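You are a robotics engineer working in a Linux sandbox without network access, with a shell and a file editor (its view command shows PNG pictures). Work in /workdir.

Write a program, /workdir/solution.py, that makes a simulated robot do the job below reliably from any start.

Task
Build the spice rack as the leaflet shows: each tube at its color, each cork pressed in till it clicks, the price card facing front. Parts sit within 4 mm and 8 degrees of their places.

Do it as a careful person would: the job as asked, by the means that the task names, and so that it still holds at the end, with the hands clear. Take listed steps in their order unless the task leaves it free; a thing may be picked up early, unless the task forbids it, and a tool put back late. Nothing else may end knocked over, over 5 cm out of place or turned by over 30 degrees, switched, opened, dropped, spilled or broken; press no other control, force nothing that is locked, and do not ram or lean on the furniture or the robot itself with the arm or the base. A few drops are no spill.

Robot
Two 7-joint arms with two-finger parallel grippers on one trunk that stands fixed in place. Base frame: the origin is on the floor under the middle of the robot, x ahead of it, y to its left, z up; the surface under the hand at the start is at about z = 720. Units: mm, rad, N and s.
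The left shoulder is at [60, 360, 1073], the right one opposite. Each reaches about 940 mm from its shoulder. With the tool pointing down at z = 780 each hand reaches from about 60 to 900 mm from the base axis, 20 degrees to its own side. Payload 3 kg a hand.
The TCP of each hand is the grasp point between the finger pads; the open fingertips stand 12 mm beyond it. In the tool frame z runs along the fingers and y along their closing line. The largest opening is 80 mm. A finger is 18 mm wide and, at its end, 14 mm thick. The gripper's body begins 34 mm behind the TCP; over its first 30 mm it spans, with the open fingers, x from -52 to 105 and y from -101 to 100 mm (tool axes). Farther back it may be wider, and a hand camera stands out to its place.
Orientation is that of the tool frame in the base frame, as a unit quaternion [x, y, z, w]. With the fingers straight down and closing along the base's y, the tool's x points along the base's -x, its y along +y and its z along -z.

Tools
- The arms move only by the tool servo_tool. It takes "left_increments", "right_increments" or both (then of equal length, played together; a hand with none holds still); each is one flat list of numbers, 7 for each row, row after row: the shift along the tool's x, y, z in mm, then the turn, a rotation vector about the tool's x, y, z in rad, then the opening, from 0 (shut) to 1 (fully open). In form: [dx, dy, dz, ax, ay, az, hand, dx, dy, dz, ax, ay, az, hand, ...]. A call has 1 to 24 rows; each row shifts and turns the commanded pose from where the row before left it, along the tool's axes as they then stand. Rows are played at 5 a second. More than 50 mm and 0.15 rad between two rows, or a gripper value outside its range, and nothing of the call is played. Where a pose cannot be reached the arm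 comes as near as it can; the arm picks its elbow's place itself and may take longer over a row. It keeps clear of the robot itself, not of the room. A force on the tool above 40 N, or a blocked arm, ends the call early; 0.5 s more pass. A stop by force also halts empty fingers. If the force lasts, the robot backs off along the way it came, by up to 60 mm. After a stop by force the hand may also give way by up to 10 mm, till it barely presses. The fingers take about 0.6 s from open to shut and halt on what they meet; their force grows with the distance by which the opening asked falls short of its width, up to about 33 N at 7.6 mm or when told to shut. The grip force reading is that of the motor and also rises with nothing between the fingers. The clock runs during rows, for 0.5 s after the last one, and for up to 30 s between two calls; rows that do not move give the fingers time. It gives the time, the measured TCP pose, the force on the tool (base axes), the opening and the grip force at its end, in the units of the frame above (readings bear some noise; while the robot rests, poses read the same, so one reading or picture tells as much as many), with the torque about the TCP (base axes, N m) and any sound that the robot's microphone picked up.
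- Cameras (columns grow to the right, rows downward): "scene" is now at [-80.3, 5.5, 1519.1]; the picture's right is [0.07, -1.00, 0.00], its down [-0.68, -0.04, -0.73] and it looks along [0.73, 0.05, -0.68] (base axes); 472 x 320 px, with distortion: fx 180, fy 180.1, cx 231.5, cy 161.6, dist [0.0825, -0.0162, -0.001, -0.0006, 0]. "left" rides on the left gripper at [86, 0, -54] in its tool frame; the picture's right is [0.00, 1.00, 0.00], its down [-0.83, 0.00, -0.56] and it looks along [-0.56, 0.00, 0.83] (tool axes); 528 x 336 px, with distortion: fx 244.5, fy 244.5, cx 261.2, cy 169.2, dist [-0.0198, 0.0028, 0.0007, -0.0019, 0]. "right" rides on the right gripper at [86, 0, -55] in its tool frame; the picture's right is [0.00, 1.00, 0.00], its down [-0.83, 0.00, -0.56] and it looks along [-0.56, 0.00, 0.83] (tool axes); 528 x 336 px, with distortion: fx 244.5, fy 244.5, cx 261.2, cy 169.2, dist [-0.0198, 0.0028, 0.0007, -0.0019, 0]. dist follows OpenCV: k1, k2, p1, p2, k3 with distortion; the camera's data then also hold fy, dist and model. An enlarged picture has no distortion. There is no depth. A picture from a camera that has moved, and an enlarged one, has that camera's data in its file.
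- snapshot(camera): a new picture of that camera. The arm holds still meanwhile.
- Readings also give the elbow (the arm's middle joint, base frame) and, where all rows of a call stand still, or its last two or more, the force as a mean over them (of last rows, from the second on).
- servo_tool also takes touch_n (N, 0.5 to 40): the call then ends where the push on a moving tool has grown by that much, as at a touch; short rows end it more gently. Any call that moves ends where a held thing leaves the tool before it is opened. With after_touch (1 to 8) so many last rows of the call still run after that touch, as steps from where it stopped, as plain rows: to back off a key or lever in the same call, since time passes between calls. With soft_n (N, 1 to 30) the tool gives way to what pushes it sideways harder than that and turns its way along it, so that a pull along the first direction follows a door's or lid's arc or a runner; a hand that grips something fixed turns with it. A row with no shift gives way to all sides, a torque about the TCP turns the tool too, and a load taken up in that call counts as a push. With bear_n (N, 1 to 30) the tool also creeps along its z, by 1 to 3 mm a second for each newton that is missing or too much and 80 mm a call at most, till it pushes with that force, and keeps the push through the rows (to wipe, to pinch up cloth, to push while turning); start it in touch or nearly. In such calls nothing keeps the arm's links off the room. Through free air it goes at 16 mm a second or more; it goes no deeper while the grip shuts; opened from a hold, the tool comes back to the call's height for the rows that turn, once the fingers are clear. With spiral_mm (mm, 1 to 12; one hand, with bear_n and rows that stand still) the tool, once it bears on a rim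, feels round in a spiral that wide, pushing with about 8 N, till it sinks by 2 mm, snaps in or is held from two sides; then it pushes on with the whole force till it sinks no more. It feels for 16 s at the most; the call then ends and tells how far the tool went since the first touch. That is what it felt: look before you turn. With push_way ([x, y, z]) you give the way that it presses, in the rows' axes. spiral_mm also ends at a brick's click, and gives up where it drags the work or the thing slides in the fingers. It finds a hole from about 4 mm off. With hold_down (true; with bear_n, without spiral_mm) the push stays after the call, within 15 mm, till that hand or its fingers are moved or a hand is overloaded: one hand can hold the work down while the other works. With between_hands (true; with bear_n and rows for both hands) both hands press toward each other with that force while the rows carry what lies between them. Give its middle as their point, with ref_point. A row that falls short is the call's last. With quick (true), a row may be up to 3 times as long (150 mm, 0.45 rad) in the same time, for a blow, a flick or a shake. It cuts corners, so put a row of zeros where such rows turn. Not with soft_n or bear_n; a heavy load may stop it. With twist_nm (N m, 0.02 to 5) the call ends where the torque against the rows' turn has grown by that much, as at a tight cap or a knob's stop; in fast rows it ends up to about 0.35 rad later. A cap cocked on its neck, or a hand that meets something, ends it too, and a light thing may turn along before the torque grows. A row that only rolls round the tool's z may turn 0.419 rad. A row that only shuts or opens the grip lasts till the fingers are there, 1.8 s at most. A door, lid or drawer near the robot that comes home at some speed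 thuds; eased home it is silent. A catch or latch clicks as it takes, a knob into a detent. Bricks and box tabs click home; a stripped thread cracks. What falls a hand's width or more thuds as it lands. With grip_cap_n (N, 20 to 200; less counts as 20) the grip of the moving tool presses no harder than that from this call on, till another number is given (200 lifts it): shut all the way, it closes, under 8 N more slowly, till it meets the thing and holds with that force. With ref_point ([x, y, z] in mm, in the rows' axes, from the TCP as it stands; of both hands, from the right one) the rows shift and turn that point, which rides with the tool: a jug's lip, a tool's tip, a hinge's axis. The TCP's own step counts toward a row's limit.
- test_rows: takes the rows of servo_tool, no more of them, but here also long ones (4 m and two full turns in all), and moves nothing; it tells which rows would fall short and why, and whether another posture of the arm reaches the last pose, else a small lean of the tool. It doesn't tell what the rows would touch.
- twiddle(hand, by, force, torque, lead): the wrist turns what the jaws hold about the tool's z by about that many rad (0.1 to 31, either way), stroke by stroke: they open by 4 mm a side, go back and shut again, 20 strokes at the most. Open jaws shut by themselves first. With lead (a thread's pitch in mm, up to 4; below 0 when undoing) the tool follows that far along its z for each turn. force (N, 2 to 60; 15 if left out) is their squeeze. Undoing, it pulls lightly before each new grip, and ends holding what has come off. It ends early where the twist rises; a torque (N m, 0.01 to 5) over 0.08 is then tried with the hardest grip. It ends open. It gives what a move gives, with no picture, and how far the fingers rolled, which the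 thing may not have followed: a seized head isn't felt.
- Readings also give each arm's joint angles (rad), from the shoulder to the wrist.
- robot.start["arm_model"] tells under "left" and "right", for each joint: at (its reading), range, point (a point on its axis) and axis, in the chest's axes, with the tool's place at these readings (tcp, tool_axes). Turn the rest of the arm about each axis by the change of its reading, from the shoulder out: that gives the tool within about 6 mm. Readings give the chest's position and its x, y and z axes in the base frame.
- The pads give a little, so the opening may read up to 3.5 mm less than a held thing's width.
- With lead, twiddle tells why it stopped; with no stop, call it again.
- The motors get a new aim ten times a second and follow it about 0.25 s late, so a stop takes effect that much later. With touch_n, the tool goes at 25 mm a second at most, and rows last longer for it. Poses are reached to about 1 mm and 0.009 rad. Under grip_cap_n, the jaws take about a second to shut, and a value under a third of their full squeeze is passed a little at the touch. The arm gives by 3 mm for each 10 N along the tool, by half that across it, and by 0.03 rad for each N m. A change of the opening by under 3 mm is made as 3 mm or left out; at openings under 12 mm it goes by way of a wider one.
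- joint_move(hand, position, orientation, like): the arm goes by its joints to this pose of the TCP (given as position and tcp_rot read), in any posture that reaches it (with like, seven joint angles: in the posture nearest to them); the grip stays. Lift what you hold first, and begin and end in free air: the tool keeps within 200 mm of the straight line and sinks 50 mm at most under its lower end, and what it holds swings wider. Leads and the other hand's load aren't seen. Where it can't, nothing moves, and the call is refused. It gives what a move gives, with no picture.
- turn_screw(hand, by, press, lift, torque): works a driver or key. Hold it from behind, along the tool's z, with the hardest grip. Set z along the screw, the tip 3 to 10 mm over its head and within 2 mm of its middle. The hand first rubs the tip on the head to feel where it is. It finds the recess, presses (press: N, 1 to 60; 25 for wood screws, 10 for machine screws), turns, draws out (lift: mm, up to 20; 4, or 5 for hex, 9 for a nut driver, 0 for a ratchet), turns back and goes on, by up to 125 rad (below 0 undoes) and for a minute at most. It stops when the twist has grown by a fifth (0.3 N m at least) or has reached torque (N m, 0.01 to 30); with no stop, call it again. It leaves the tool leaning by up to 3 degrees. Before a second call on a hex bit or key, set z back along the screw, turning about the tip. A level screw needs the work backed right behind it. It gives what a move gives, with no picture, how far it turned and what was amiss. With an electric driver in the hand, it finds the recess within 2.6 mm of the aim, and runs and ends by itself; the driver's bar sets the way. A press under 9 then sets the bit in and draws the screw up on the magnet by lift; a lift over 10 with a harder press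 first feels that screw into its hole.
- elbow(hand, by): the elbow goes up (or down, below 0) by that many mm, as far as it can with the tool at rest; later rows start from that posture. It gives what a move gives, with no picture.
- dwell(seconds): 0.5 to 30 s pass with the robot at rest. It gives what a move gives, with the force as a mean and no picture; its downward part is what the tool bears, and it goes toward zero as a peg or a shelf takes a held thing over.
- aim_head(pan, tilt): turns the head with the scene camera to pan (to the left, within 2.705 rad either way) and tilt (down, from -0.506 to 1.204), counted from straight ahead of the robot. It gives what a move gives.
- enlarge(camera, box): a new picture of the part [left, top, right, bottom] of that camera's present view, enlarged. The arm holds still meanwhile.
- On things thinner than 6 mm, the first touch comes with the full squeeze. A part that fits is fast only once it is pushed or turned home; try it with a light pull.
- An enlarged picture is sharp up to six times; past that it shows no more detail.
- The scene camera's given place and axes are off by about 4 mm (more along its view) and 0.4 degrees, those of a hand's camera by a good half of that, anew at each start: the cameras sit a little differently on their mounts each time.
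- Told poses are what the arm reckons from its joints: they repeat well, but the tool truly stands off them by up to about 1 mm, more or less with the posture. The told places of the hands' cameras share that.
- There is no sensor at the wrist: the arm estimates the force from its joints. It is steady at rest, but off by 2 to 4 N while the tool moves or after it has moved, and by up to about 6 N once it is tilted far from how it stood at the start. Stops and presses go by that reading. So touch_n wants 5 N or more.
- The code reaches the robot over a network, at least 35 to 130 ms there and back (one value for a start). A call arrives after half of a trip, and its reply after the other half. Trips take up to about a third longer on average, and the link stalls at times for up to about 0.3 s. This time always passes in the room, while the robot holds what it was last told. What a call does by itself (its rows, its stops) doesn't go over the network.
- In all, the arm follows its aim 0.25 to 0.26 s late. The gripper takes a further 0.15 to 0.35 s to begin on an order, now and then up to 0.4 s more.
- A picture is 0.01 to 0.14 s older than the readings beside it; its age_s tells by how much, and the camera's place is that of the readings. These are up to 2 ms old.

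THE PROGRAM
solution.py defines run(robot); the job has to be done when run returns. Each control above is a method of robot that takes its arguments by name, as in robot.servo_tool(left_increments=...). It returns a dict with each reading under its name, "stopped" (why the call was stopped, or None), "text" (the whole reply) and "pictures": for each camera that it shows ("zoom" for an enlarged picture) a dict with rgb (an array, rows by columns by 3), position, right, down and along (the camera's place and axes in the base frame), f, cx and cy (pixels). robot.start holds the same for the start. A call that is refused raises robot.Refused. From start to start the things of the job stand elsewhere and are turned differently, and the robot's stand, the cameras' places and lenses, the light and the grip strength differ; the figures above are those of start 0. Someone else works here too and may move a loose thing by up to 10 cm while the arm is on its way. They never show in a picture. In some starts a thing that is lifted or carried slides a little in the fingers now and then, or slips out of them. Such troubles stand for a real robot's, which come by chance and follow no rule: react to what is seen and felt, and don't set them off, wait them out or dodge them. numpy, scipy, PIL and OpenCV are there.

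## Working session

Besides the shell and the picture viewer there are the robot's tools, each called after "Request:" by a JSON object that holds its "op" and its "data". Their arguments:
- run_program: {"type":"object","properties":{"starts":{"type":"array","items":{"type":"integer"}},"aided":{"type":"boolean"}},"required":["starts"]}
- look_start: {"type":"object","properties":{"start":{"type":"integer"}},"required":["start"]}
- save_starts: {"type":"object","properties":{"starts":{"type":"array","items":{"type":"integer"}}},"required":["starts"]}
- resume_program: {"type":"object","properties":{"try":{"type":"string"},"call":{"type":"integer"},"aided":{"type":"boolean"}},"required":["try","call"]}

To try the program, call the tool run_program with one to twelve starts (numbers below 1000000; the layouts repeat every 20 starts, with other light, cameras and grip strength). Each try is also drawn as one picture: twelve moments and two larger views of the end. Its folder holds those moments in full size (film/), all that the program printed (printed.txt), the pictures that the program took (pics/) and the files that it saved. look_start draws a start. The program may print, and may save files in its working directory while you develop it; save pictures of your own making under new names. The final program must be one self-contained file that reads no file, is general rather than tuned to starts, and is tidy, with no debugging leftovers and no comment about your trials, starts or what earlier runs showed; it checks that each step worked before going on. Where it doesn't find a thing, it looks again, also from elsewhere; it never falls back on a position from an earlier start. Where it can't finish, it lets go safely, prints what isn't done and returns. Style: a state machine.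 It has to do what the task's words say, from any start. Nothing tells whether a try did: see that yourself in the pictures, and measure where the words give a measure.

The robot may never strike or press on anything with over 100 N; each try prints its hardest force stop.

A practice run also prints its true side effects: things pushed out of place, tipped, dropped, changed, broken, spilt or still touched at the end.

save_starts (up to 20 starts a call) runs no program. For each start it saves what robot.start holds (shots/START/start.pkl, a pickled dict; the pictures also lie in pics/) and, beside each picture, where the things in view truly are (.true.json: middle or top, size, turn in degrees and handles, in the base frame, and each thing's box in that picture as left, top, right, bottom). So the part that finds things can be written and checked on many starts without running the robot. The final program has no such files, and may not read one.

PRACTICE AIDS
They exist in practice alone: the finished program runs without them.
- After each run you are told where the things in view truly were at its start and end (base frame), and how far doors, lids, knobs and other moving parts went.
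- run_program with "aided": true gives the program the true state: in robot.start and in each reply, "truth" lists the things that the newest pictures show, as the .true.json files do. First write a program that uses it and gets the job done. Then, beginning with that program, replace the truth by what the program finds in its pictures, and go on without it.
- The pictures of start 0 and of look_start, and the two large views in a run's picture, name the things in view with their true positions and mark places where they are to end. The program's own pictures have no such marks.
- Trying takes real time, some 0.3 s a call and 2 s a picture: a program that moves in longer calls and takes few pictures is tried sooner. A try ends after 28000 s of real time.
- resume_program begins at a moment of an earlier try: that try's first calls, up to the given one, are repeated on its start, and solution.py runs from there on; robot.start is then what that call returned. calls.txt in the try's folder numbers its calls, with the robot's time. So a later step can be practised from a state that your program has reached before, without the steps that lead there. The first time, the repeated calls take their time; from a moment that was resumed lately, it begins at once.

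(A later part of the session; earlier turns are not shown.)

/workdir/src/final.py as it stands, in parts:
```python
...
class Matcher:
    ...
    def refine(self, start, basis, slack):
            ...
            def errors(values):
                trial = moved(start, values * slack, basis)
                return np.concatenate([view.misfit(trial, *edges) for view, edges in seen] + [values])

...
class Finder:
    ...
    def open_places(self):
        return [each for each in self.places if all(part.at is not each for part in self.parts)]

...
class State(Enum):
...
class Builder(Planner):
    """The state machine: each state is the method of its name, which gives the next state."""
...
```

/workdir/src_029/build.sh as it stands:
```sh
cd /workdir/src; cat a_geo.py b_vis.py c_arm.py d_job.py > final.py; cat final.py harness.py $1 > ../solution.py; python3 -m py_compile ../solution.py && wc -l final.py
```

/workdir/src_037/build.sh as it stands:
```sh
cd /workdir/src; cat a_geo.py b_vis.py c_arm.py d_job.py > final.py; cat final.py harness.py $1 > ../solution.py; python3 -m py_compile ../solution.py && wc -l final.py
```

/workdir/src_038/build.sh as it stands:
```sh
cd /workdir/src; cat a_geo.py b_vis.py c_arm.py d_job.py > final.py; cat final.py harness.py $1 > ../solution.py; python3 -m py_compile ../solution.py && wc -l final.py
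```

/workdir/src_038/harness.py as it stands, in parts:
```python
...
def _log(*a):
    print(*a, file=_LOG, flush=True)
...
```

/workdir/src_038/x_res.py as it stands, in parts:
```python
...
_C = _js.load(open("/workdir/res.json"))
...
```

```bash
cd /workdir && grep -A48 "^== cream" runs/041_start43/log.txt | grep -v "views\|v\[.*,.*,.*\]" | cut -c1-210 | sed -n '1,50p' | grep -v "^  fit.*s=0.[0-4]"
```

```text
== cream left -> [857.4 289.2 778.3] from [768.3 427.8 792.8] grip 45 call 20 t336
    #26 t376 l {'touch_n': 10} [767.9, 414.1, 833.0] F[0.3, 0.5, 1.8] gap 38.4 []
    #27 t378 l {'grip_cap_n': 200} [767.8, 414.1, 833.0] F[0.3, 0.4, 1.8] gap 21.0 []
  hold [17.8  0.2 22.2] pitch 45.0 -> INSERT
    #34 t388 l {'touch_n': 12} [855.2, 290.4, 837.7] F[0.2, 0.0, 0.1] gap 21.0 []
    #38 t393 l {'touch_n': 7.0} [853.8, 290.0, 821.2] F[2.7, 1.6, 2.0] gap 21.0 ["stopped in row 7 (left hand): the force on the tool changed by as much as was asked; the commanded pose now lies on the row's li
    #39 t410 l {'spiral_mm': 4, 'bear_n': 8} [855.2, 290.1, 820.3] F[-1.3, -0.9, 8.2] gap 21.0 ['the left tool went since the first touch: [1.0, 0.0, -1.0]']
  insert -> CARRY short 30.7 clicked False true [858.0, 289.0, 796.0] yaw -36.0 tilt 2 err [ 0.4  0.1 13. ]
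  hold [27.2  0.2 32.2] pitch 45.0 -> INSERT
    #46 t418 l {'touch_n': 12} [854.2, 291.1, 851.1] F[1.7, 0.2, 0.2] gap 21.0 []
    #50 t423 l {'touch_n': 7.0} [854.1, 290.5, 820.9] F[0.8, 1.2, 0.4] gap 21.0 []
  insert -> RELEASE short 0.6 clicked False true [857.0, 289.0, 780.0] yaw -36.0 tilt 2 err [ 0.5  0.1 -1.1]
  verify OK
== cream left -> [824.2  87.2 784.7] from [856.8 290.  777.9] grip 30 call 54 t426
    #62 t443 l {'touch_n': 10} [852.9, 290.6, 819.7] F[0.7, 0.5, -0.5] gap 38.1 []
    #63 t444 l {'grip_cap_n': 200} [852.9, 290.4, 818.8] F[0.6, 1.0, -0.5] gap 21.3 []
  hold [-18.2  -0.2  36.9] pitch 30.0 -> INSERT
    #71 t455 l {'touch_n': 12} [822.7, 89.5, 901.6] F[0.0, 1.8, 0.6] gap 21.3 []
    #75 t463 l {'touch_n': 7.0} [822.0, 89.2, 830.0] F[-0.9, 0.5, -0.5] gap 21.3 []
    #76 t464 l {'touch_n': 7.0} [822.1, 89.5, 824.5] F[0.6, 2.5, 4.9] gap 21.3 []
  insert -> RELEASE short -1.2 clicked False true [824.0, 87.0, 785.0] yaw -83.0 tilt 0 err [-0.2  0.2 -1.5]
  verify OK
== brown left -> [824.2  53.2 784.7] from [767.  289.4 779.1] grip 30 call 80 t468
    #86 t479 l {'touch_n': 10} [764.2, 289.0, 821.2] F[0.3, 0.7, 1.1] gap 38.4 []
    #87 t480 l {'grip_cap_n': 200} [764.3, 288.9, 821.2] F[0.5, 0.5, 1.1] gap 21.3 []
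  hold [-19.2  -0.1  38.6] pitch 30.0 -> INSERT
    #95 t491 l {'touch_n': 12} [822.9, 55.8, 902.6] F[0.0, 2.2, -0.6] gap 21.3 []
    #99 t499 l {'touch_n': 7.0} [821.9, 55.2, 831.1] F[-0.2, 1.5, -0.3] gap 21.3 []
    #100 t500 l {'touch_n': 7.0} [822.2, 55.2, 826.9] F[0.6, 0.0, 0.2] gap 21.3 ["stopped in row 3 (left hand): the force on the tool changed by as much as was asked; the commanded pose now lies on the row's li
  insert -> RELEASE short -0.8 clicked False true [824.0, 53.0, 785.0] yaw -139.0 tilt 0 err [-0.1  0.  -1.1]
  verify OK
== pink left -> [824.2  19.2 784.7] from [857.2 341.5 779.1] grip 30 call 104 t504
    #110 t515 l {'touch_n': 10} [854.2, 341.2, 820.4] F[1.3, 0.8, 1.1] gap 38.4 []
    #111 t516 l {'grip_cap_n': 200} [854.2, 341.2, 820.3] F[1.4, 0.5, 1.2] gap 21.3 []
  hold [-18.9   0.2  37.9] pitch 30.0 -> INSERT
    #119 t527 l {'touch_n': 12} [823.3, 21.3, 902.2] F[0.5, 1.2, 1.2] gap 21.3 []
    #121 t534 l {'touch_n': 7.0} [822.3, 22.8, 832.1] F[-0.1, 2.2, 1.6] gap 21.3 []
    #122 t535 l {'touch_n': 7.0} [822.6, 22.4, 826.3] F[-1.8, 2.8, 4.3] gap 21.3 []
  insert -> RELEASE short -0.7 clicked False true [824.0, 20.0, 785.0] yaw -142.0 tilt 0 err [-0.   0.1 -1. ]
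```

```bash
cd /workdir && grep -h -B3 -A1 -E "left the|leaves|not in the fingers|slip" runs/03[78]_*/log.txt runs/0[23][0-9]_*/log.txt 2>/dev/null | grep -E "left the|leaves|slip" | cut -c1-260 | sort -u | head -30
```

```text
    #147 t251 l {} [853.7, 289.4, 854.7] F[-4.6, 1.9, 0.6] gap 0.0 ['stopped in row 7 (left hand): the held thing left the tool; the commanded pose is now the measured one']
    #157 t393 l {} [853.9, 289.8, 854.4] F[-0.8, 0.2, -1.7] gap 0.0 ['stopped in row 6 (left hand): the held thing left the tool; the commanded pose is now the measured one']
    #175 t319 l {} [763.2, 444.9, 853.8] F[1.1, 2.9, -3.7] gap 0.0 ['stopped in row 7 (left hand): the held thing left the tool; the commanded pose is now the measured one']
    #205 t457 l {} [763.5, 289.4, 853.5] F[2.7, -2.2, 0.2] gap 0.0 ['stopped in row 7 (left hand): the held thing left the tool; the commanded pose is now the measured one']
    #239 t430 l {} [853.9, 340.6, 950.1] F[-1.0, 1.7, 0.3] gap 0.0 ['stopped in row 5 (left hand): the held thing left the tool; the commanded pose is now the measured one']
    #303 t524 r {'touch_n': 12} [745.7, -155.6, 772.2] F[0.3, -1.5, 1.2] gap 0.0 ['stopped in row 7 (right hand): the held thing left the tool; the commanded pose is now the measured one']
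    #361 t607 l {} [746.1, -154.5, 778.4] F[0.6, -0.7, -0.3] gap 0.0 ['stopped in row 5 (left hand): the held thing left the tool; the commanded pose is now the measured one']
    #394 t648 r {} [745.9, -156.1, 805.5] F[0.0, 0.5, 0.0] gap 0.0 ['stopped in row 4 (right hand): the held thing left the tool; the commanded pose is now the measured one']
    #418 t779 r {} [744.4, -157.7, 807.6] F[-0.5, 1.2, 0.7] gap 0.0 ['stopped in row 7 (right hand): the held thing left the tool; the commanded pose is now the measured one']
    #428 t681 r {} [745.1, -258.7, 899.3] F[-2.1, -0.1, -0.1] gap 0.0 ['stopped in row 4 (right hand): the held thing left the tool; the commanded pose is now the measured one']
    #436 t796 r {} [744.9, -207.8, 901.4] F[-0.7, 0.2, 0.6] gap 0.0 ['stopped in row 4 (right hand): the held thing left the tool; the commanded pose is now the measured one']
    #453 t761 r {} [745.5, -310.7, 901.0] F[0.7, 0.1, -2.6] gap 0.0 ['stopped in row 5 (right hand): the held thing left the tool; the commanded pose is now the measured one']
    #74 t147 l {} [854.4, 392.9, 888.4] F[-0.3, 0.5, -1.0] gap 0.0 ['stopped in row 4 (left hand): the held thing left the tool; the commanded pose is now the measured one']
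    #79 t149 l {} [677.0, 70.2, 841.8] F[0.1, -0.8, -1.1] gap 0.0 ['stopped in row 4 (left hand): the held thing left the tool; the commanded pose is now the measured one']
    #84 t157 l {} [677.1, 70.8, 840.0] F[-0.7, 0.5, 0.1] gap 41.4 ['stopped in row 4 (left hand): the held thing left the tool; the commanded pose is now the measured one']
    #97 t184 l {} [853.7, 391.9, 854.1] F[-1.1, 0.9, -1.0] gap 0.0 ['stopped in row 7 (left hand): the held thing left the tool; the commanded pose is now the measured one']
  TROUBLE carry stopped in row 4 (left hand): the held thing left the tool; the commanded pose is now the measured one call 79
  TROUBLE carry stopped in row 4 (left hand): the held thing left the tool; the commanded pose is now the measured one call 84
  TROUBLE carry stopped in row 4 (right hand): the held thing left the tool; the commanded pose is now the measured one call 394
  TROUBLE carry stopped in row 4 (right hand): the held thing left the tool; the commanded pose is now the measured one call 428
  TROUBLE carry stopped in row 4 (right hand): the held thing left the tool; the commanded pose is now the measured one call 436
  TROUBLE carry stopped in row 5 (left hand): the held thing left the tool; the commanded pose is now the measured one call 239
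  TROUBLE carry stopped in row 5 (left hand): the held thing left the tool; the commanded pose is now the measured one call 361
  TROUBLE carry stopped in row 5 (right hand): the held thing left the tool; the commanded pose is now the measured one call 453
  TROUBLE carry stopped in row 6 (left hand): the held thing left the tool; the commanded pose is now the measured one call 157
  TROUBLE carry stopped in row 7 (left hand): the held thing left the tool; the commanded pose is now the measured one call 147
  TROUBLE carry stopped in row 7 (left hand): the held thing left the tool; the commanded pose is now the measured one call 175
  TROUBLE carry stopped in row 7 (left hand): the held thing left the tool; the commanded pose is now the measured one call 205
  TROUBLE carry stopped in row 7 (left hand): the held thing left the tool; the commanded pose is now the measured one call 97
  TROUBLE carry stopped in row 7 (right hand): the held thing left the tool; the commanded pose is now the measured one call 418
```

```bash
cd /workdir && grep "^== cork\|^== card" runs/040_start41/log.txt | cut -c1-120 | head -4; cat dev/endpics.py; cat src/x_res.py > src/x_res2.py; cat >> src/x_res2.py <<'EOF'
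_press = Builder.press
def _press2(self):
    done = 20 - len(self.open_places())
    if done in _C.get("soft", []) and not _G.get(("soft", done)):
        _G["soft", done] = 1; _log("  INJECT no press"); return State.RELEASE
    return _press(self)
Builder.press = _press2
EOF
echo '{"run":"040_start41","done":11,"until":16,"soft":[11,14,15]}' > res.json && sh src/build.sh x_res2.py
```

```text
== cork left -> [823.7 189.3 837.1] from [ 746.7 -155.   743.7] grip 30 call 306 t529
== cork right -> [ 746.7 -155.1  743.9] from [ 811.5 -155.2  743.7] grip 30 call 325 t559
== cork left -> [823.7 155.3 837.1] from [ 746.3 -155.6  744.4] grip 30 call 348 t595
== cork right -> [ 747.1 -156.3  744.5] from [ 746.6 -206.8  743.7] grip 30 call 372 t638
import sys,glob,cv2,numpy as np
rows=[]
for d in sorted(sum((glob.glob(f'/workdir/runs/{r}*') for r in sys.argv[1:]),[])):
    f=sorted(glob.glob(d+'/pics/*.png'))[-2:]
    ims=[cv2.resize(cv2.imread(x),(480,305),interpolation=cv2.INTER_AREA) for x in f]
    ims=[cv2.rotate(i,cv2.ROTATE_180) for i in ims]
    r=np.hstack(ims); cv2.putText(r,d.split('/')[-1],(5,18),0,0.6,(0,0,255),2); rows.append(r)
if len(rows)%2: rows.append(0*rows[0])
cv2.imwrite('/tmp/m.png',np.vstack([np.hstack(rows[i:i+2]) for i in range(0,len(rows),2)]))
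1613 final.py
```

Request:
{"op": "resume_program", "data": {"try": "040_start41", "call": 306, "aided": true}}

```text
start 41: the program ran to its end; ended at 858 s after 186 calls; force stops 0; side effects: none; picture: runs/042_start41/film.png
truly, at the start (base frame, mm): dark rack end middle [672.0, 305.0, 767.0], turned -90.0 degrees; dark rack end middle [672.0, 375.0, 767.0], turned -90.0 degrees; holed rack rail middle [677.0, 70.0, 745.0], turned -90.0 degrees; yellow turmeric tube middle [857.0, 393.0, 779.0], turned -90.0 degrees; red paprika tube middle [767.0, 341.0, 779.0], turned -90.0 degrees; green matcha tube middle [857.0, 289.0, 779.0], turned -90.0 degrees; cream garlic tube middle [767.0, 445.0, 779.0], turned -90.0 degrees; brown cacao tube middle [767.0, 289.0, 779.0], turned -90.0 degrees; pink rock salt tube middle [857.0, 341.0, 779.0], turned -90.0 degrees; black nigella tube middle [767.0, 393.0, 779.0], turned -90.0 degrees; purple beet tube middle [857.0, 445.0, 779.0], turned -90.0 degrees; spice price card middle [667.0, -175.0, 754.0], turned -90.0 degrees; cork stopper middle [747.0, -155.0, 744.0], turned 90.0 degrees; cork stopper middle [747.0, -207.0, 744.0], turned 90.0 degrees; cork stopper middle [747.0, -259.0, 744.0], turned 90.0 degrees; cork stopper middle [747.0, -311.0, 744.0], turned 90.0 degrees
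truly, at the end (base frame, mm): dark rack end middle [824.0, -82.0, 772.0], turned -90.0 degrees; dark rack end middle [824.0, 222.0, 772.0], turned -90.0 degrees; holed rack rail middle [824.0, 70.0, 801.0], turned -90.0 degrees; yellow turmeric tube middle [824.0, 190.0, 785.0], turned -146.0 degrees; red paprika tube middle [824.0, 156.0, 785.0], turned -143.0 degrees; green matcha tube middle [824.0, 122.0, 785.0], turned -137.0 degrees; cream garlic tube middle [824.0, 86.0, 785.0], turned -155.0 degrees; brown cacao tube middle [824.0, 53.0, 785.0], turned -139.0 degrees; pink rock salt tube middle [823.0, 19.0, 785.0], turned -124.0 degrees; black nigella tube middle [825.0, -15.0, 785.0], turned -156.0 degrees; purple beet tube middle [824.0, -50.0, 785.0], turned -151.0 degrees; spice price card middle [667.0, -175.0, 754.0], turned -90.0 degrees; cork stopper middle [824.0, 190.0, 837.0], turned 63.0 degrees; cork stopper middle [823.0, 122.0, 837.0], turned 78.0 degrees; cork stopper middle [824.0, 53.0, 837.0], turned 137.0 degrees; cork stopper middle [747.0, -311.0, 744.0], turned 90.0 degrees
not done: cork, cork, cork, card
```

```bash
cd /workdir && python3 dev/sm.py 042 -a 2>/dev/null | cut -c1-200; grep -A14 "INJECT no press" runs/042_start41/log.txt | cut -c1-220 | head -34
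```

```text
042_start41

corkl y189 #0: h(-5,14,30) in1.5 INJECT no press BAD TAMPTrue 
corkr y-155 #26: h(-6,13,30) in1.3 
corkl y155 #46: h(-6,14,30) in1.7 click 
corkr y-156 #67: h(-6,14,30) in1.0 
corkl y121 #90: h(-7,14,30) in1.5 click 
corkr y87 #111: h(-7,13,36) in1.8 INJECT no press BAD TAMPTrue 
corkr y53 #146: h(-6,14,30) in2.0 INJECT no press BAD TAMPTrue end 858.0 calls 184
  INJECT no press
  fit5 CORK v[4, 5] s=0.56/1.00 at [823.4 189.7 838.5] d [-0.4 -0.4 -3.6] [ 0.  0. -0.] true [824.0, 190.0, 838.0] yaw 63.0 tilt 0 err [-0.6 -0.3  0.5] 0.3s
  verify BAD
    #24 t565 l {'touch_n': 22} [824.6, 191.3, 865.4] F[-0.9, -0.1, 2.6] gap 0.0 ['heard: snap', "stopped in row 17 (left hand): the force on the tool changed by as much as was asked; the commanded pose now lies on the ro
  tamp clicked True
  verify OK
== cork right -> [ 746.5 -155.2  743.8] from [ 811.5 -155.2  743.7] grip 30 call 26 t569
  fit6 CORK v[6] s=0.70/1.00 at [ 811.6 -154.4  743.7] d [0.4 0.8 0. ] [0. 0. 0.] true [747.0, -207.0, 744.0] yaw 90.0 tilt 0 err [64.6 52.6 -0.3] 0.2s
    #34 t589 r {'touch_n': 10} [810.4, -154.9, 759.0] F[2.4, -2.1, 0.2] gap 40.0 []
    #35 t590 r {'grip_cap_n': 200} [810.4, -155.2, 758.7] F[2.6, -1.9, 0.1] gap 23.2 []
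  fit7 CORK v[7, 8] s=0.62/1.00 at [ 747.3 -154.3  780.6] d [ 0.8  0.1 -0.9] [-0.  0. -0.] true [747.0, -207.0, 744.0] yaw 90.0 tilt 0 err [ 0.3 52.7 36.6] 0.4s
  fit8 CORK v[7, 8] s=0.65/1.00 at [ 747.1 -154.4  780.7] d [ 1.2  0.1 -0.9] [ 0.  -2.3  0. ] true [747.0, -207.0, 744.0] yaw 90.0 tilt 0 err [ 0.1 52.6 36.7] 0.2s
  hold [-5.7  0.1 13. ] pitch 30.0 -> INSERT
    #41 t598 r {'touch_n': 12} [745.5, -156.1, 772.7] F[1.8, -1.9, 0.1] gap 23.2 []
    #42 t599 r {'touch_n': 7.0} [745.3, -156.3, 759.2] F[2.2, -1.9, -1.1] gap 23.2 []
--
  INJECT no press
  fit29 CORK v[28, 29] s=0.48/1.00 at [822.8  85.4 838.3] d [-0.  -1.7 -3.8] [ 0.  0. -0.] true [824.0, 122.0, 837.0] yaw 78.0 tilt 0 err [ -1.2 -36.6   1.3] 0.4s
  verify BAD
    #144 t781 l {'touch_n': 22} [823.5, 88.7, 865.2] F[-1.8, 1.0, 2.3] gap 0.0 ['heard: snap', "stopped in row 19 (left hand): the force on the tool changed by as much as was asked; the commanded pose now lies on the row
  tamp clicked True
  verify OK
== cork right -> [823.4  52.8 837.1] from [ 746.5 -259.   743.7] grip 30 call 146 t784
  fit30 CORK v[30] s=0.71/1.00 at [ 746.9 -258.6  743.7] d [0.4 0.3 0. ] [0. 0. 0.] true [747.0, -259.0, 744.0] yaw 90.0 tilt 0 err [-0.1  0.4 -0.3] 0.2s
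    #154 t804 r {'touch_n': 10} [745.6, -258.6, 759.8] F[2.1, -2.1, 0.4] gap 40.0 []
    #155 t805 r {'grip_cap_n': 200} [745.6, -258.6, 759.7] F[2.0, -1.8, 0.3] gap 23.2 []
  fit31 BASE v[31] s=0.66/0.99 at [809.8  68.8 737.9] d [0. 0. 0.] [ 0.  -0.2 -0.1] true [824.0, 122.0, 837.0] yaw 78.0 tilt 0 err [-14.2 -53.2 -99.1] 0.3s
  fit32 CORK v[32, 33] s=0.58/1.00 at [814.5  40.9 873.3] d [ 0.9 -0.  -0.9] [0. 0. 0.] true [815.0, 40.0, 873.0] yaw 137.0 tilt 0 err [-0.5  0.9  0.3] 0.4s
  fit33 CORK v[32, 33] s=0.58/1.00 at [814.4  40.7 873.4] d [ 1.2 -0.  -0.9] [ 0.  -1.3  0. ] true [815.0, 40.0, 873.0] yaw 137.0 tilt 0 err [-0.6  0.7  0.4] 0.2s
  fit34 TUBE v[32, 33] s=0.54/0.74 at [822.7  53.7 784.3] d [-0.7  0.9 -0.8] [ 0.  0. -0.] true [824.0, 122.0, 837.0] yaw 78.0 tilt 0 err [ -1.3 -68.3 -52.7] 0.5s
  hold [-6.1 -0.  13.6] pitch 30.0 -> INSERT
--
  INJECT no press
  fit35 CORK v[34, 35] s=0.51/1.00 at [822.7  53.7 838.7] d [ 0.  -0.  -3.4] [ 0.  0. -0.] true [823.0, 53.0, 838.0] yaw 137.0 tilt 0 err [-0.3  0.7  0.7] 0.4s
```

```bash
cd /workdir && sh src/build.sh && rm -rf src_042 && cp -r src src_042 && python3 - <<'EOF'
import ast,re
s=open('/workdir/src/final.py').read(); t=ast.parse(s)
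names=set()
for n in ast.walk(t):
    if isinstance(n,(ast.FunctionDef,ast.ClassDef)): names.add(n.name)
    if isinstance(n,ast.Name) and isinstance(n.ctx,ast.Store): names.add(n.id)
    if isinstance(n,ast.Attribute) and isinstance(n.ctx,ast.Store): names.add(n.attr)
    if isinstance(n,ast.alias): names.add(n.asname or n.name)
print([n for n in sorted(names) if len(re.findall(r'\b'+n+r'\b',s))<2])
print(max(map(len,s.splitlines())), re.findall(r'open\(|pickle|truth|import os|start \d|trial|earlier',s))
EOF
cp src/final.py solution.py; wc -l solution.py
```

```text
1613 final.py
['align', 'carry', 'choose', 'finish', 'insert', 'inspect', 'locate', 'press', 'put_back', 'recover', 'release', 'search', 'survey', 'tamp', 'verify']
110 ['trial', 'trial']
1613 solution.py
```

```bash
cd /workdir && grep -n "trial" src/final.py && sed -i 's/trial = moved(start, values \* slack, basis)/tried = moved(start, values * slack, basis)/; s/view.misfit(trial, \*edges)/view.misfit(tried, *edges)/' src/b_vis.py && sh src/build.sh && cp src/final.py solution.py && cp -r src/. src_042/ && grep -c trial solution.py; md5sum solution.py
```

```text
504:                trial = moved(start, values * slack, basis)
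505:                return np.concatenate([view.misfit(trial, *edges) for view, edges in seen] + [values])
1613 final.py
0
97d968ba55c8ef706f6cb6a5edfce453  solution.py
```

Request:
{"op": "run_program", "data": {"starts": [112,113,114,115,116,117]}}

```text
start 112: the program ran to its end; ended at 839 s after 524 calls; force stops 0; side effects: none; picture: runs/043_start112/film.png
truly, at the start (base frame, mm): dark rack end middle [672.0, 305.0, 767.0], turned -90.0 degrees; dark rack end middle [672.0, 375.0, 767.0], turned -90.0 degrees; holed rack rail middle [677.0, 70.0, 745.0], turned -90.0 degrees; yellow turmeric tube middle [857.0, 393.0, 779.0], turned -90.0 degrees; red paprika tube middle [767.0, 341.0, 779.0], turned -90.0 degrees; green matcha tube middle [857.0, 289.0, 779.0], turned -90.0 degrees; cream garlic tube middle [767.0, 445.0, 779.0], turned -90.0 degrees; brown cacao tube middle [767.0, 289.0, 779.0], turned -90.0 degrees; pink rock salt tube middle [857.0, 341.0, 779.0], turned -90.0 degrees; black nigella tube middle [767.0, 393.0, 779.0], turned -90.0 degrees; purple beet tube middle [857.0, 445.0, 779.0], turned -90.0 degrees; spice price card middle [667.0, -175.0, 754.0], turned -90.0 degrees; cork stopper middle [747.0, -155.0, 744.0], turned 90.0 degrees; cork stopper middle [747.0, -207.0, 744.0], turned 90.0 degrees; cork stopper middle [747.0, -259.0, 744.0], turned 90.0 degrees; cork stopper middle [747.0, -311.0, 744.0], turned 90.0 degrees
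truly, at the end (base frame, mm): dark rack end middle [825.0, -81.0, 772.0], turned -90.0 degrees; dark rack end middle [825.0, 223.0, 772.0], turned -90.0 degrees; holed rack rail middle [825.0, 71.0, 801.0], turned -90.0 degrees; yellow turmeric tube middle [824.0, 190.0, 785.0], turned -146.0 degrees; red paprika tube middle [824.0, 156.0, 785.0], turned -142.0 degrees; green matcha tube middle [824.0, 122.0, 785.0], turned -137.0 degrees; cream garlic tube middle [825.0, 87.0, 785.0], turned -154.0 degrees; brown cacao tube middle [824.0, 53.0, 785.0], turned -140.0 degrees; pink rock salt tube middle [824.0, 19.0, 785.0], turned -146.0 degrees; black nigella tube middle [825.0, -16.0, 785.0], turned -149.0 degrees; purple beet tube middle [825.0, -49.0, 785.0], turned -152.0 degrees; spice price card middle [782.0, 70.0, 760.0], turned -90.0 degrees; cork stopper middle [824.0, 190.0, 837.0], turned 65.0 degrees; cork stopper middle [824.0, 122.0, 837.0], turned 79.0 degrees; cork stopper middle [824.0, 53.0, 837.0], turned 136.0 degrees; cork stopper middle [825.0, -15.0, 837.0], turned 115.0 degrees
the rack is built

start 113: the program ran to its end; ended at 944 s after 543 calls; force stops 0; side effects: none; picture: runs/043_start113/film.png
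truly, at the start (base frame, mm): dark rack end middle [672.0, 305.0, 767.0], turned -90.0 degrees; dark rack end middle [672.0, 375.0, 767.0], turned -90.0 degrees; holed rack rail middle [677.0, 70.0, 745.0], turned -90.0 degrees; yellow turmeric tube middle [857.0, 393.0, 779.0], turned -90.0 degrees; red paprika tube middle [767.0, 341.0, 779.0], turned -90.0 degrees; green matcha tube middle [857.0, 289.0, 779.0], turned -90.0 degrees; cream garlic tube middle [767.0, 445.0, 779.0], turned -90.0 degrees; brown cacao tube middle [767.0, 289.0, 779.0], turned -90.0 degrees; pink rock salt tube middle [857.0, 341.0, 779.0], turned -90.0 degrees; black nigella tube middle [767.0, 393.0, 779.0], turned -90.0 degrees; purple beet tube middle [857.0, 445.0, 779.0], turned -90.0 degrees; spice price card middle [667.0, -175.0, 754.0], turned -90.0 degrees; cork stopper middle [747.0, -155.0, 744.0], turned 90.0 degrees; cork stopper middle [747.0, -207.0, 744.0], turned 90.0 degrees; cork stopper middle [747.0, -259.0, 744.0], turned 90.0 degrees; cork stopper middle [747.0, -311.0, 744.0], turned 90.0 degrees
truly, at the end (base frame, mm): dark rack end middle [823.0, -80.0, 772.0], turned -90.0 degrees; dark rack end middle [824.0, 224.0, 772.0], turned -90.0 degrees; holed rack rail middle [824.0, 72.0, 801.0], turned -90.0 degrees; yellow turmeric tube middle [823.0, 192.0, 785.0], turned -146.0 degrees; red paprika tube middle [824.0, 158.0, 785.0], turned -143.0 degrees; green matcha tube middle [823.0, 124.0, 785.0], turned -139.0 degrees; cream garlic tube middle [824.0, 89.0, 785.0], turned -152.0 degrees; brown cacao tube middle [823.0, 55.0, 785.0], turned -141.0 degrees; pink rock salt tube middle [822.0, 21.0, 785.0], turned -145.0 degrees; black nigella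 tube middle [822.0, -13.0, 785.0], turned -149.0 degrees; purple beet tube middle [822.0, -47.0, 785.0], turned -154.0 degrees; spice price card middle [782.0, 72.0, 760.0], turned -90.0 degrees; cork stopper middle [823.0, 192.0, 837.0], turned 66.0 degrees; cork stopper middle [823.0, 124.0, 837.0], turned 82.0 degrees; cork stopper middle [822.0, 21.0, 837.0], turned 135.0 degrees; cork stopper middle [822.0, -13.0, 837.0], turned 138.0 degrees
the rack is built

start 114: the program ran to its end; ended at 855 s after 536 calls; force stops 0; side effects: none; picture: runs/043_start114/film.png
truly, at the start (base frame, mm): dark rack end middle [672.0, 305.0, 767.0], turned -90.0 degrees; dark rack end middle [672.0, 375.0, 767.0], turned -90.0 degrees; holed rack rail middle [677.0, 70.0, 745.0], turned -90.0 degrees; yellow turmeric tube middle [857.0, 393.0, 779.0], turned -90.0 degrees; red paprika tube middle [767.0, 341.0, 779.0], turned -90.0 degrees; green matcha tube middle [857.0, 289.0, 779.0], turned -90.0 degrees; cream garlic tube middle [767.0, 445.0, 779.0], turned -90.0 degrees; brown cacao tube middle [767.0, 289.0, 779.0], turned -90.0 degrees; pink rock salt tube middle [857.0, 341.0, 779.0], turned -90.0 degrees; black nigella tube middle [767.0, 393.0, 779.0], turned -90.0 degrees; purple beet tube middle [857.0, 445.0, 779.0], turned -90.0 degrees; spice price card middle [667.0, -175.0, 754.0], turned -90.0 degrees; cork stopper middle [747.0, -155.0, 744.0], turned 90.0 degrees; cork stopper middle [747.0, -207.0, 744.0], turned 90.0 degrees; cork stopper middle [747.0, -259.0, 744.0], turned 90.0 degrees; cork stopper middle [747.0, -311.0, 744.0], turned 90.0 degrees
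truly, at the end (base frame, mm): dark rack end middle [824.0, -83.0, 772.0], turned -90.0 degrees; dark rack end middle [824.0, 221.0, 772.0], turned -90.0 degrees; holed rack rail middle [824.0, 69.0, 801.0], turned -90.0 degrees; yellow turmeric tube middle [823.0, 187.0, 785.0], turned -146.0 degrees; red paprika tube middle [824.0, 154.0, 785.0], turned -142.0 degrees; green matcha tube middle [823.0, 120.0, 785.0], turned -141.0 degrees; cream garlic tube middle [824.0, 85.0, 785.0], turned -148.0 degrees; brown cacao tube middle [823.0, 51.0, 785.0], turned -140.0 degrees; pink rock salt tube middle [823.0, 17.0, 785.0], turned -146.0 degrees; black nigella tube middle [823.0, -17.0, 785.0], turned -149.0 degrees; purple beet tube middle [823.0, -51.0, 785.0], turned -152.0 degrees; spice price card middle [782.0, 70.0, 760.0], turned -90.0 degrees; cork stopper middle [823.0, 187.0, 837.0], turned 65.0 degrees; cork stopper middle [824.0, 85.0, 837.0], turned 133.0 degrees; cork stopper middle [823.0, 17.0, 837.0], turned 135.0 degrees; cork stopper middle [823.0, -51.0, 837.0], turned 138.0 degrees
the rack is built

start 115: the program ran to its end; ended at 15 s after 15 calls; force stops 0; side effects: none; picture: runs/043_start115/film.png
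truly, at the start (base frame, mm): dark rack end middle [672.0, 305.0, 767.0], turned -90.0 degrees; dark rack end middle [672.0, 375.0, 767.0], turned -90.0 degrees; holed rack rail middle [677.0, 70.0, 745.0], turned -90.0 degrees; yellow turmeric tube middle [857.0, 393.0, 779.0], turned -90.0 degrees; red paprika tube middle [767.0, 341.0, 779.0], turned -90.0 degrees; green matcha tube middle [857.0, 289.0, 779.0], turned -90.0 degrees; cream garlic tube middle [767.0, 445.0, 779.0], turned -90.0 degrees; brown cacao tube middle [767.0, 289.0, 779.0], turned -90.0 degrees; pink rock salt tube middle [857.0, 341.0, 779.0], turned -90.0 degrees; black nigella tube middle [767.0, 393.0, 779.0], turned -90.0 degrees; purple beet tube middle [857.0, 445.0, 779.0], turned -90.0 degrees; spice price card middle [667.0, -175.0, 754.0], turned -90.0 degrees; cork stopper middle [747.0, -155.0, 744.0], turned 90.0 degrees; cork stopper middle [747.0, -207.0, 744.0], turned 90.0 degrees; cork stopper middle [747.0, -259.0, 744.0], turned 90.0 degrees; cork stopper middle [747.0, -311.0, 744.0], turned 90.0 degrees
truly, at the end (base frame, mm): dark rack end middle [672.0, 305.0, 767.0], turned -90.0 degrees; dark rack end middle [672.0, 375.0, 767.0], turned -90.0 degrees; holed rack rail middle [677.0, 70.0, 745.0], turned -90.0 degrees; yellow turmeric tube middle [857.0, 393.0, 779.0], turned -90.0 degrees; red paprika tube middle [767.0, 341.0, 779.0], turned -90.0 degrees; green matcha tube middle [857.0, 289.0, 779.0], turned -90.0 degrees; cream garlic tube middle [767.0, 445.0, 779.0], turned -90.0 degrees; brown cacao tube middle [767.0, 289.0, 779.0], turned -90.0 degrees; pink rock salt tube middle [857.0, 341.0, 779.0], turned -90.0 degrees; black nigella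 tube middle [767.0, 393.0, 779.0], turned -90.0 degrees; purple beet tube middle [857.0, 445.0, 779.0], turned -90.0 degrees; spice price card middle [667.0, -175.0, 754.0], turned -90.0 degrees; cork stopper middle [747.0, -155.0, 744.0], turned 90.0 degrees; cork stopper middle [747.0, -207.0, 744.0], turned 90.0 degrees; cork stopper middle [747.0, -259.0, 744.0], turned 90.0 degrees; cork stopper middle [747.0, -311.0, 744.0], turned 90.0 degrees
not done: everything

start 116: the program ran to its end; ended at 903 s after 534 calls; force stops 0; side effects: none; picture: runs/043_start116/film.png
truly, at the start (base frame, mm): dark rack end middle [672.0, 305.0, 767.0], turned -90.0 degrees; dark rack end middle [672.0, 375.0, 767.0], turned -90.0 degrees; holed rack rail middle [677.0, 70.0, 745.0], turned -90.0 degrees; yellow turmeric tube middle [857.0, 393.0, 779.0], turned -90.0 degrees; red paprika tube middle [767.0, 341.0, 779.0], turned -90.0 degrees; green matcha tube middle [857.0, 289.0, 779.0], turned -90.0 degrees; cream garlic tube middle [767.0, 445.0, 779.0], turned -90.0 degrees; brown cacao tube middle [767.0, 289.0, 779.0], turned -90.0 degrees; pink rock salt tube middle [857.0, 341.0, 779.0], turned -90.0 degrees; black nigella tube middle [767.0, 393.0, 779.0], turned -90.0 degrees; purple beet tube middle [857.0, 445.0, 779.0], turned -90.0 degrees; spice price card middle [667.0, -175.0, 754.0], turned -90.0 degrees; cork stopper middle [747.0, -155.0, 744.0], turned 90.0 degrees; cork stopper middle [747.0, -207.0, 744.0], turned 90.0 degrees; cork stopper middle [747.0, -259.0, 744.0], turned 90.0 degrees; cork stopper middle [747.0, -311.0, 744.0], turned 90.0 degrees
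truly, at the end (base frame, mm): dark rack end middle [823.0, -81.0, 772.0], turned -90.0 degrees; dark rack end middle [824.0, 223.0, 772.0], turned -90.0 degrees; holed rack rail middle [824.0, 71.0, 801.0], turned -90.0 degrees; yellow turmeric tube middle [824.0, 190.0, 785.0], turned -144.0 degrees; red paprika tube middle [824.0, 156.0, 785.0], turned -143.0 degrees; green matcha tube middle [823.0, 122.0, 785.0], turned -141.0 degrees; cream garlic tube middle [824.0, 87.0, 785.0], turned -152.0 degrees; brown cacao tube middle [823.0, 53.0, 785.0], turned -139.0 degrees; pink rock salt tube middle [823.0, 20.0, 785.0], turned -146.0 degrees; black nigella tube middle [824.0, -16.0, 785.0], turned -147.0 degrees; purple beet tube middle [824.0, -49.0, 785.0], turned -152.0 degrees; spice price card middle [780.0, 70.0, 760.0], turned -90.0 degrees; cork stopper middle [824.0, 190.0, 837.0], turned 64.0 degrees; cork stopper middle [823.0, 122.0, 837.0], turned 78.0 degrees; cork stopper middle [823.0, 53.0, 837.0], turned 136.0 degrees; cork stopper middle [824.0, -15.0, 837.0], turned 141.0 degrees
the rack is built

start 117: the program ran to its end; ended at 853 s after 529 calls; force stops 0; side effects: none; picture: runs/043_start117/film.png
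truly, at the start (base frame, mm): dark rack end middle [672.0, 305.0, 767.0], turned -90.0 degrees; dark rack end middle [672.0, 375.0, 767.0], turned -90.0 degrees; holed rack rail middle [677.0, 70.0, 745.0], turned -90.0 degrees; yellow turmeric tube middle [857.0, 393.0, 779.0], turned -90.0 degrees; red paprika tube middle [767.0, 341.0, 779.0], turned -90.0 degrees; green matcha tube middle [857.0, 289.0, 779.0], turned -90.0 degrees; cream garlic tube middle [767.0, 445.0, 779.0], turned -90.0 degrees; brown cacao tube middle [767.0, 289.0, 779.0], turned -90.0 degrees; pink rock salt tube middle [857.0, 341.0, 779.0], turned -90.0 degrees; black nigella tube middle [767.0, 393.0, 779.0], turned -90.0 degrees; purple beet tube middle [857.0, 445.0, 779.0], turned -90.0 degrees; spice price card middle [667.0, -175.0, 754.0], turned -90.0 degrees; cork stopper middle [747.0, -155.0, 744.0], turned 90.0 degrees; cork stopper middle [747.0, -207.0, 744.0], turned 90.0 degrees; cork stopper middle [747.0, -259.0, 744.0], turned 90.0 degrees; cork stopper middle [747.0, -311.0, 744.0], turned 90.0 degrees
truly, at the end (base frame, mm): dark rack end middle [825.0, -81.0, 772.0], turned -90.0 degrees; dark rack end middle [825.0, 223.0, 772.0], turned -90.0 degrees; holed rack rail middle [825.0, 71.0, 801.0], turned -90.0 degrees; yellow turmeric tube middle [824.0, 190.0, 785.0], turned -146.0 degrees; red paprika tube middle [824.0, 156.0, 785.0], turned -143.0 degrees; green matcha tube middle [824.0, 122.0, 785.0], turned -136.0 degrees; cream garlic tube middle [824.0, 87.0, 785.0], turned -146.0 degrees; brown cacao tube middle [825.0, 53.0, 785.0], turned -129.0 degrees; pink rock salt tube middle [824.0, 19.0, 785.0], turned -145.0 degrees; black nigella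 tube middle [824.0, -15.0, 785.0], turned -148.0 degrees; purple beet tube middle [825.0, -49.0, 785.0], turned -152.0 degrees; spice price card middle [782.0, 71.0, 760.0], turned -90.0 degrees; cork stopper middle [824.0, 190.0, 837.0], turned 66.0 degrees; cork stopper middle [824.0, 122.0, 837.0], turned 80.0 degrees; cork stopper middle [825.0, 53.0, 837.0], turned 136.0 degrees; cork stopper middle [824.0, -15.0, 837.0], turned 139.0 degrees
the rack is built
```

```bash
cd /workdir && ls runs/043_start115/pics; python3 - <<'EOF'
import glob,cv2,numpy as np
f=sorted(glob.glob('/workdir/runs/043_start115/pics/*.png'))
f=[x for x in f if 'zoom' in x][:6] or f[:6]
ims=[cv2.resize(cv2.imread(x),(600,382)) for x in f]
cv2.imwrite('/tmp/m.png',np.vstack([np.hstack(ims[i:i+2]) for i in range(0,len(ims),2)]))
EOF
```

```text
000_left.json
000_left.png
000_right.json
000_right.png
000_scene.json
000_scene.png
004_zoom.json
004_zoom.png
005_zoom.json
005_zoom.png
011_zoom.json
011_zoom.png
012_zoom.json
012_zoom.png
016_zoom.json
016_zoom.png
017_zoom.json
017_zoom.png
```

View /tmp/m.png

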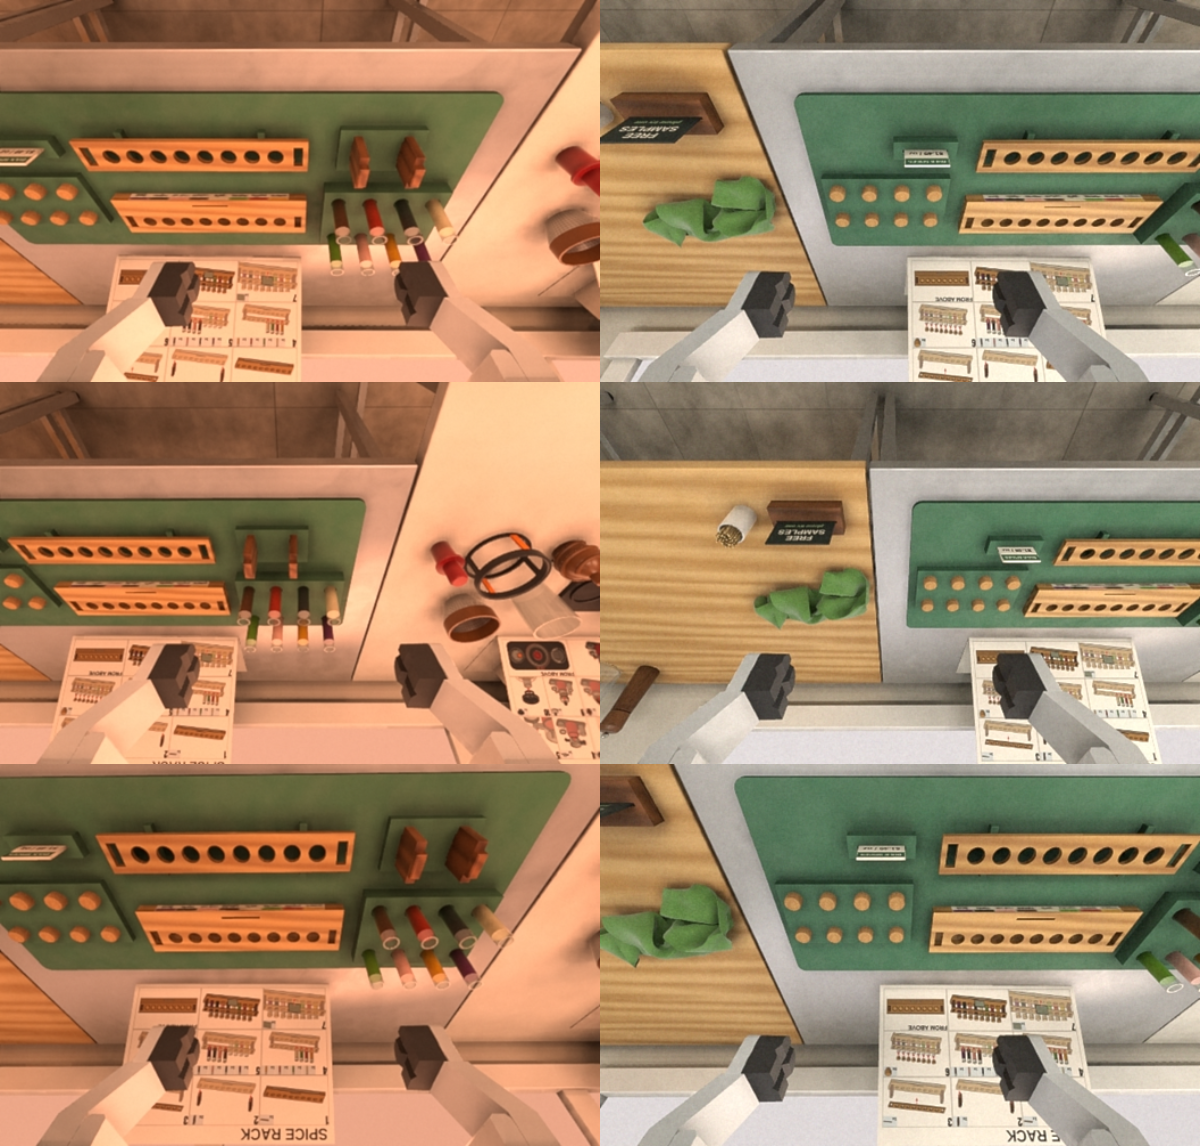

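Request:
{"op": "save_starts", "data": {"starts": [115,2000,2001,2002,2003,2004,2005,2006,2007,2008,2009,2010,2011,2012,2013,2014,2015,2016,2017,2018]}}

```text
shots/115: start.pkl, pics/000_scene.true.json, pics/000_right.true.json, pics/000_left.true.json
shots/2000: start.pkl, pics/000_scene.true.json, pics/000_right.true.json, pics/000_left.true.json
shots/2001: start.pkl, pics/000_scene.true.json, pics/000_right.true.json, pics/000_left.true.json
shots/2002: start.pkl, pics/000_scene.true.json, pics/000_right.true.json, pics/000_left.true.json
shots/2003: start.pkl, pics/000_scene.true.json, pics/000_right.true.json, pics/000_left.true.json
shots/2004: start.pkl, pics/000_scene.true.json, pics/000_right.true.json, pics/000_left.true.json
shots/2005: start.pkl, pics/000_scene.true.json, pics/000_right.true.json, pics/000_left.true.json
shots/2006: start.pkl, pics/000_scene.true.json, pics/000_right.true.json, pics/000_left.true.json
shots/2007: start.pkl, pics/000_scene.true.json, pics/000_right.true.json, pics/000_left.true.json
shots/2008: start.pkl, pics/000_scene.true.json, pics/000_right.true.json, pics/000_left.true.json
shots/2009: start.pkl, pics/000_scene.true.json, pics/000_right.true.json, pics/000_left.true.json
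shots/2010: start.pkl, pics/000_scene.true.json, pics/000_right.true.json, pics/000_left.true.json
shots/2011: start.pkl, pics/000_scene.true.json, pics/000_right.true.json, pics/000_left.true.json
shots/2012: start.pkl, pics/000_scene.true.json, pics/000_right.true.json, pics/000_left.true.json
shots/2013: start.pkl, pics/000_scene.true.json, pics/000_right.true.json, pics/000_left.true.json
shots/2014: start.pkl, pics/000_scene.true.json, pics/000_right.true.json, pics/000_left.true.json
shots/2015: start.pkl, pics/000_scene.true.json, pics/000_right.true.json, pics/000_left.true.json
shots/2016: start.pkl, pics/000_scene.true.json, pics/000_right.true.json, pics/000_left.true.json
shots/2017: start.pkl, pics/000_scene.true.json, pics/000_right.true.json, pics/000_left.true.json
shots/2018: start.pkl, pics/000_scene.true.json, pics/000_right.true.json, pics/000_left.true.json
```

Request:
{"op": "save_starts", "data": {"starts": [2019,2020,2021,2022,2023,2024,2025,2026,2027,2028,2029,2030,2031,2032,2033,2034,2035,2036,2037,2038]}}

```text
shots/2019: start.pkl, pics/000_scene.true.json, pics/000_right.true.json, pics/000_left.true.json
shots/2020: start.pkl, pics/000_scene.true.json, pics/000_right.true.json, pics/000_left.true.json
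shots/2021: start.pkl, pics/000_scene.true.json, pics/000_right.true.json, pics/000_left.true.json
shots/2022: start.pkl, pics/000_scene.true.json, pics/000_right.true.json, pics/000_left.true.json
shots/2023: start.pkl, pics/000_scene.true.json, pics/000_right.true.json, pics/000_left.true.json
shots/2024: start.pkl, pics/000_scene.true.json, pics/000_right.true.json, pics/000_left.true.json
shots/2025: start.pkl, pics/000_scene.true.json, pics/000_right.true.json, pics/000_left.true.json
shots/2026: start.pkl, pics/000_scene.true.json, pics/000_right.true.json, pics/000_left.true.json
shots/2027: start.pkl, pics/000_scene.true.json, pics/000_right.true.json, pics/000_left.true.json
shots/2028: start.pkl, pics/000_scene.true.json, pics/000_right.true.json, pics/000_left.true.json
shots/2029: start.pkl, pics/000_scene.true.json, pics/000_right.true.json, pics/000_left.true.json
shots/2030: start.pkl, pics/000_scene.true.json, pics/000_right.true.json, pics/000_left.true.json
shots/2031: start.pkl, pics/000_scene.true.json, pics/000_right.true.json, pics/000_left.true.json
shots/2032: start.pkl, pics/000_scene.true.json, pics/000_right.true.json, pics/000_left.true.json
shots/2033: start.pkl, pics/000_scene.true.json, pics/000_right.true.json, pics/000_left.true.json
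shots/2034: start.pkl, pics/000_scene.true.json, pics/000_right.true.json, pics/000_left.true.json
shots/2035: start.pkl, pics/000_scene.true.json, pics/000_right.true.json, pics/000_left.true.json
shots/2036: start.pkl, pics/000_scene.true.json, pics/000_right.true.json, pics/000_left.true.json
shots/2037: start.pkl, pics/000_scene.true.json, pics/000_right.true.json, pics/000_left.true.json
shots/2038: start.pkl, pics/000_scene.true.json, pics/000_right.true.json, pics/000_left.true.json
```

```bash
cd /workdir && ls shots | wc -l; ls shots/115 shots/115/pics
```

```text
100
shots/115:
pics
start.pkl

shots/115/pics:
000_left.json
000_left.png
000_left.true.json
000_right.json
000_right.png
000_right.true.json
000_scene.json
000_scene.png
000_scene.true.json
```

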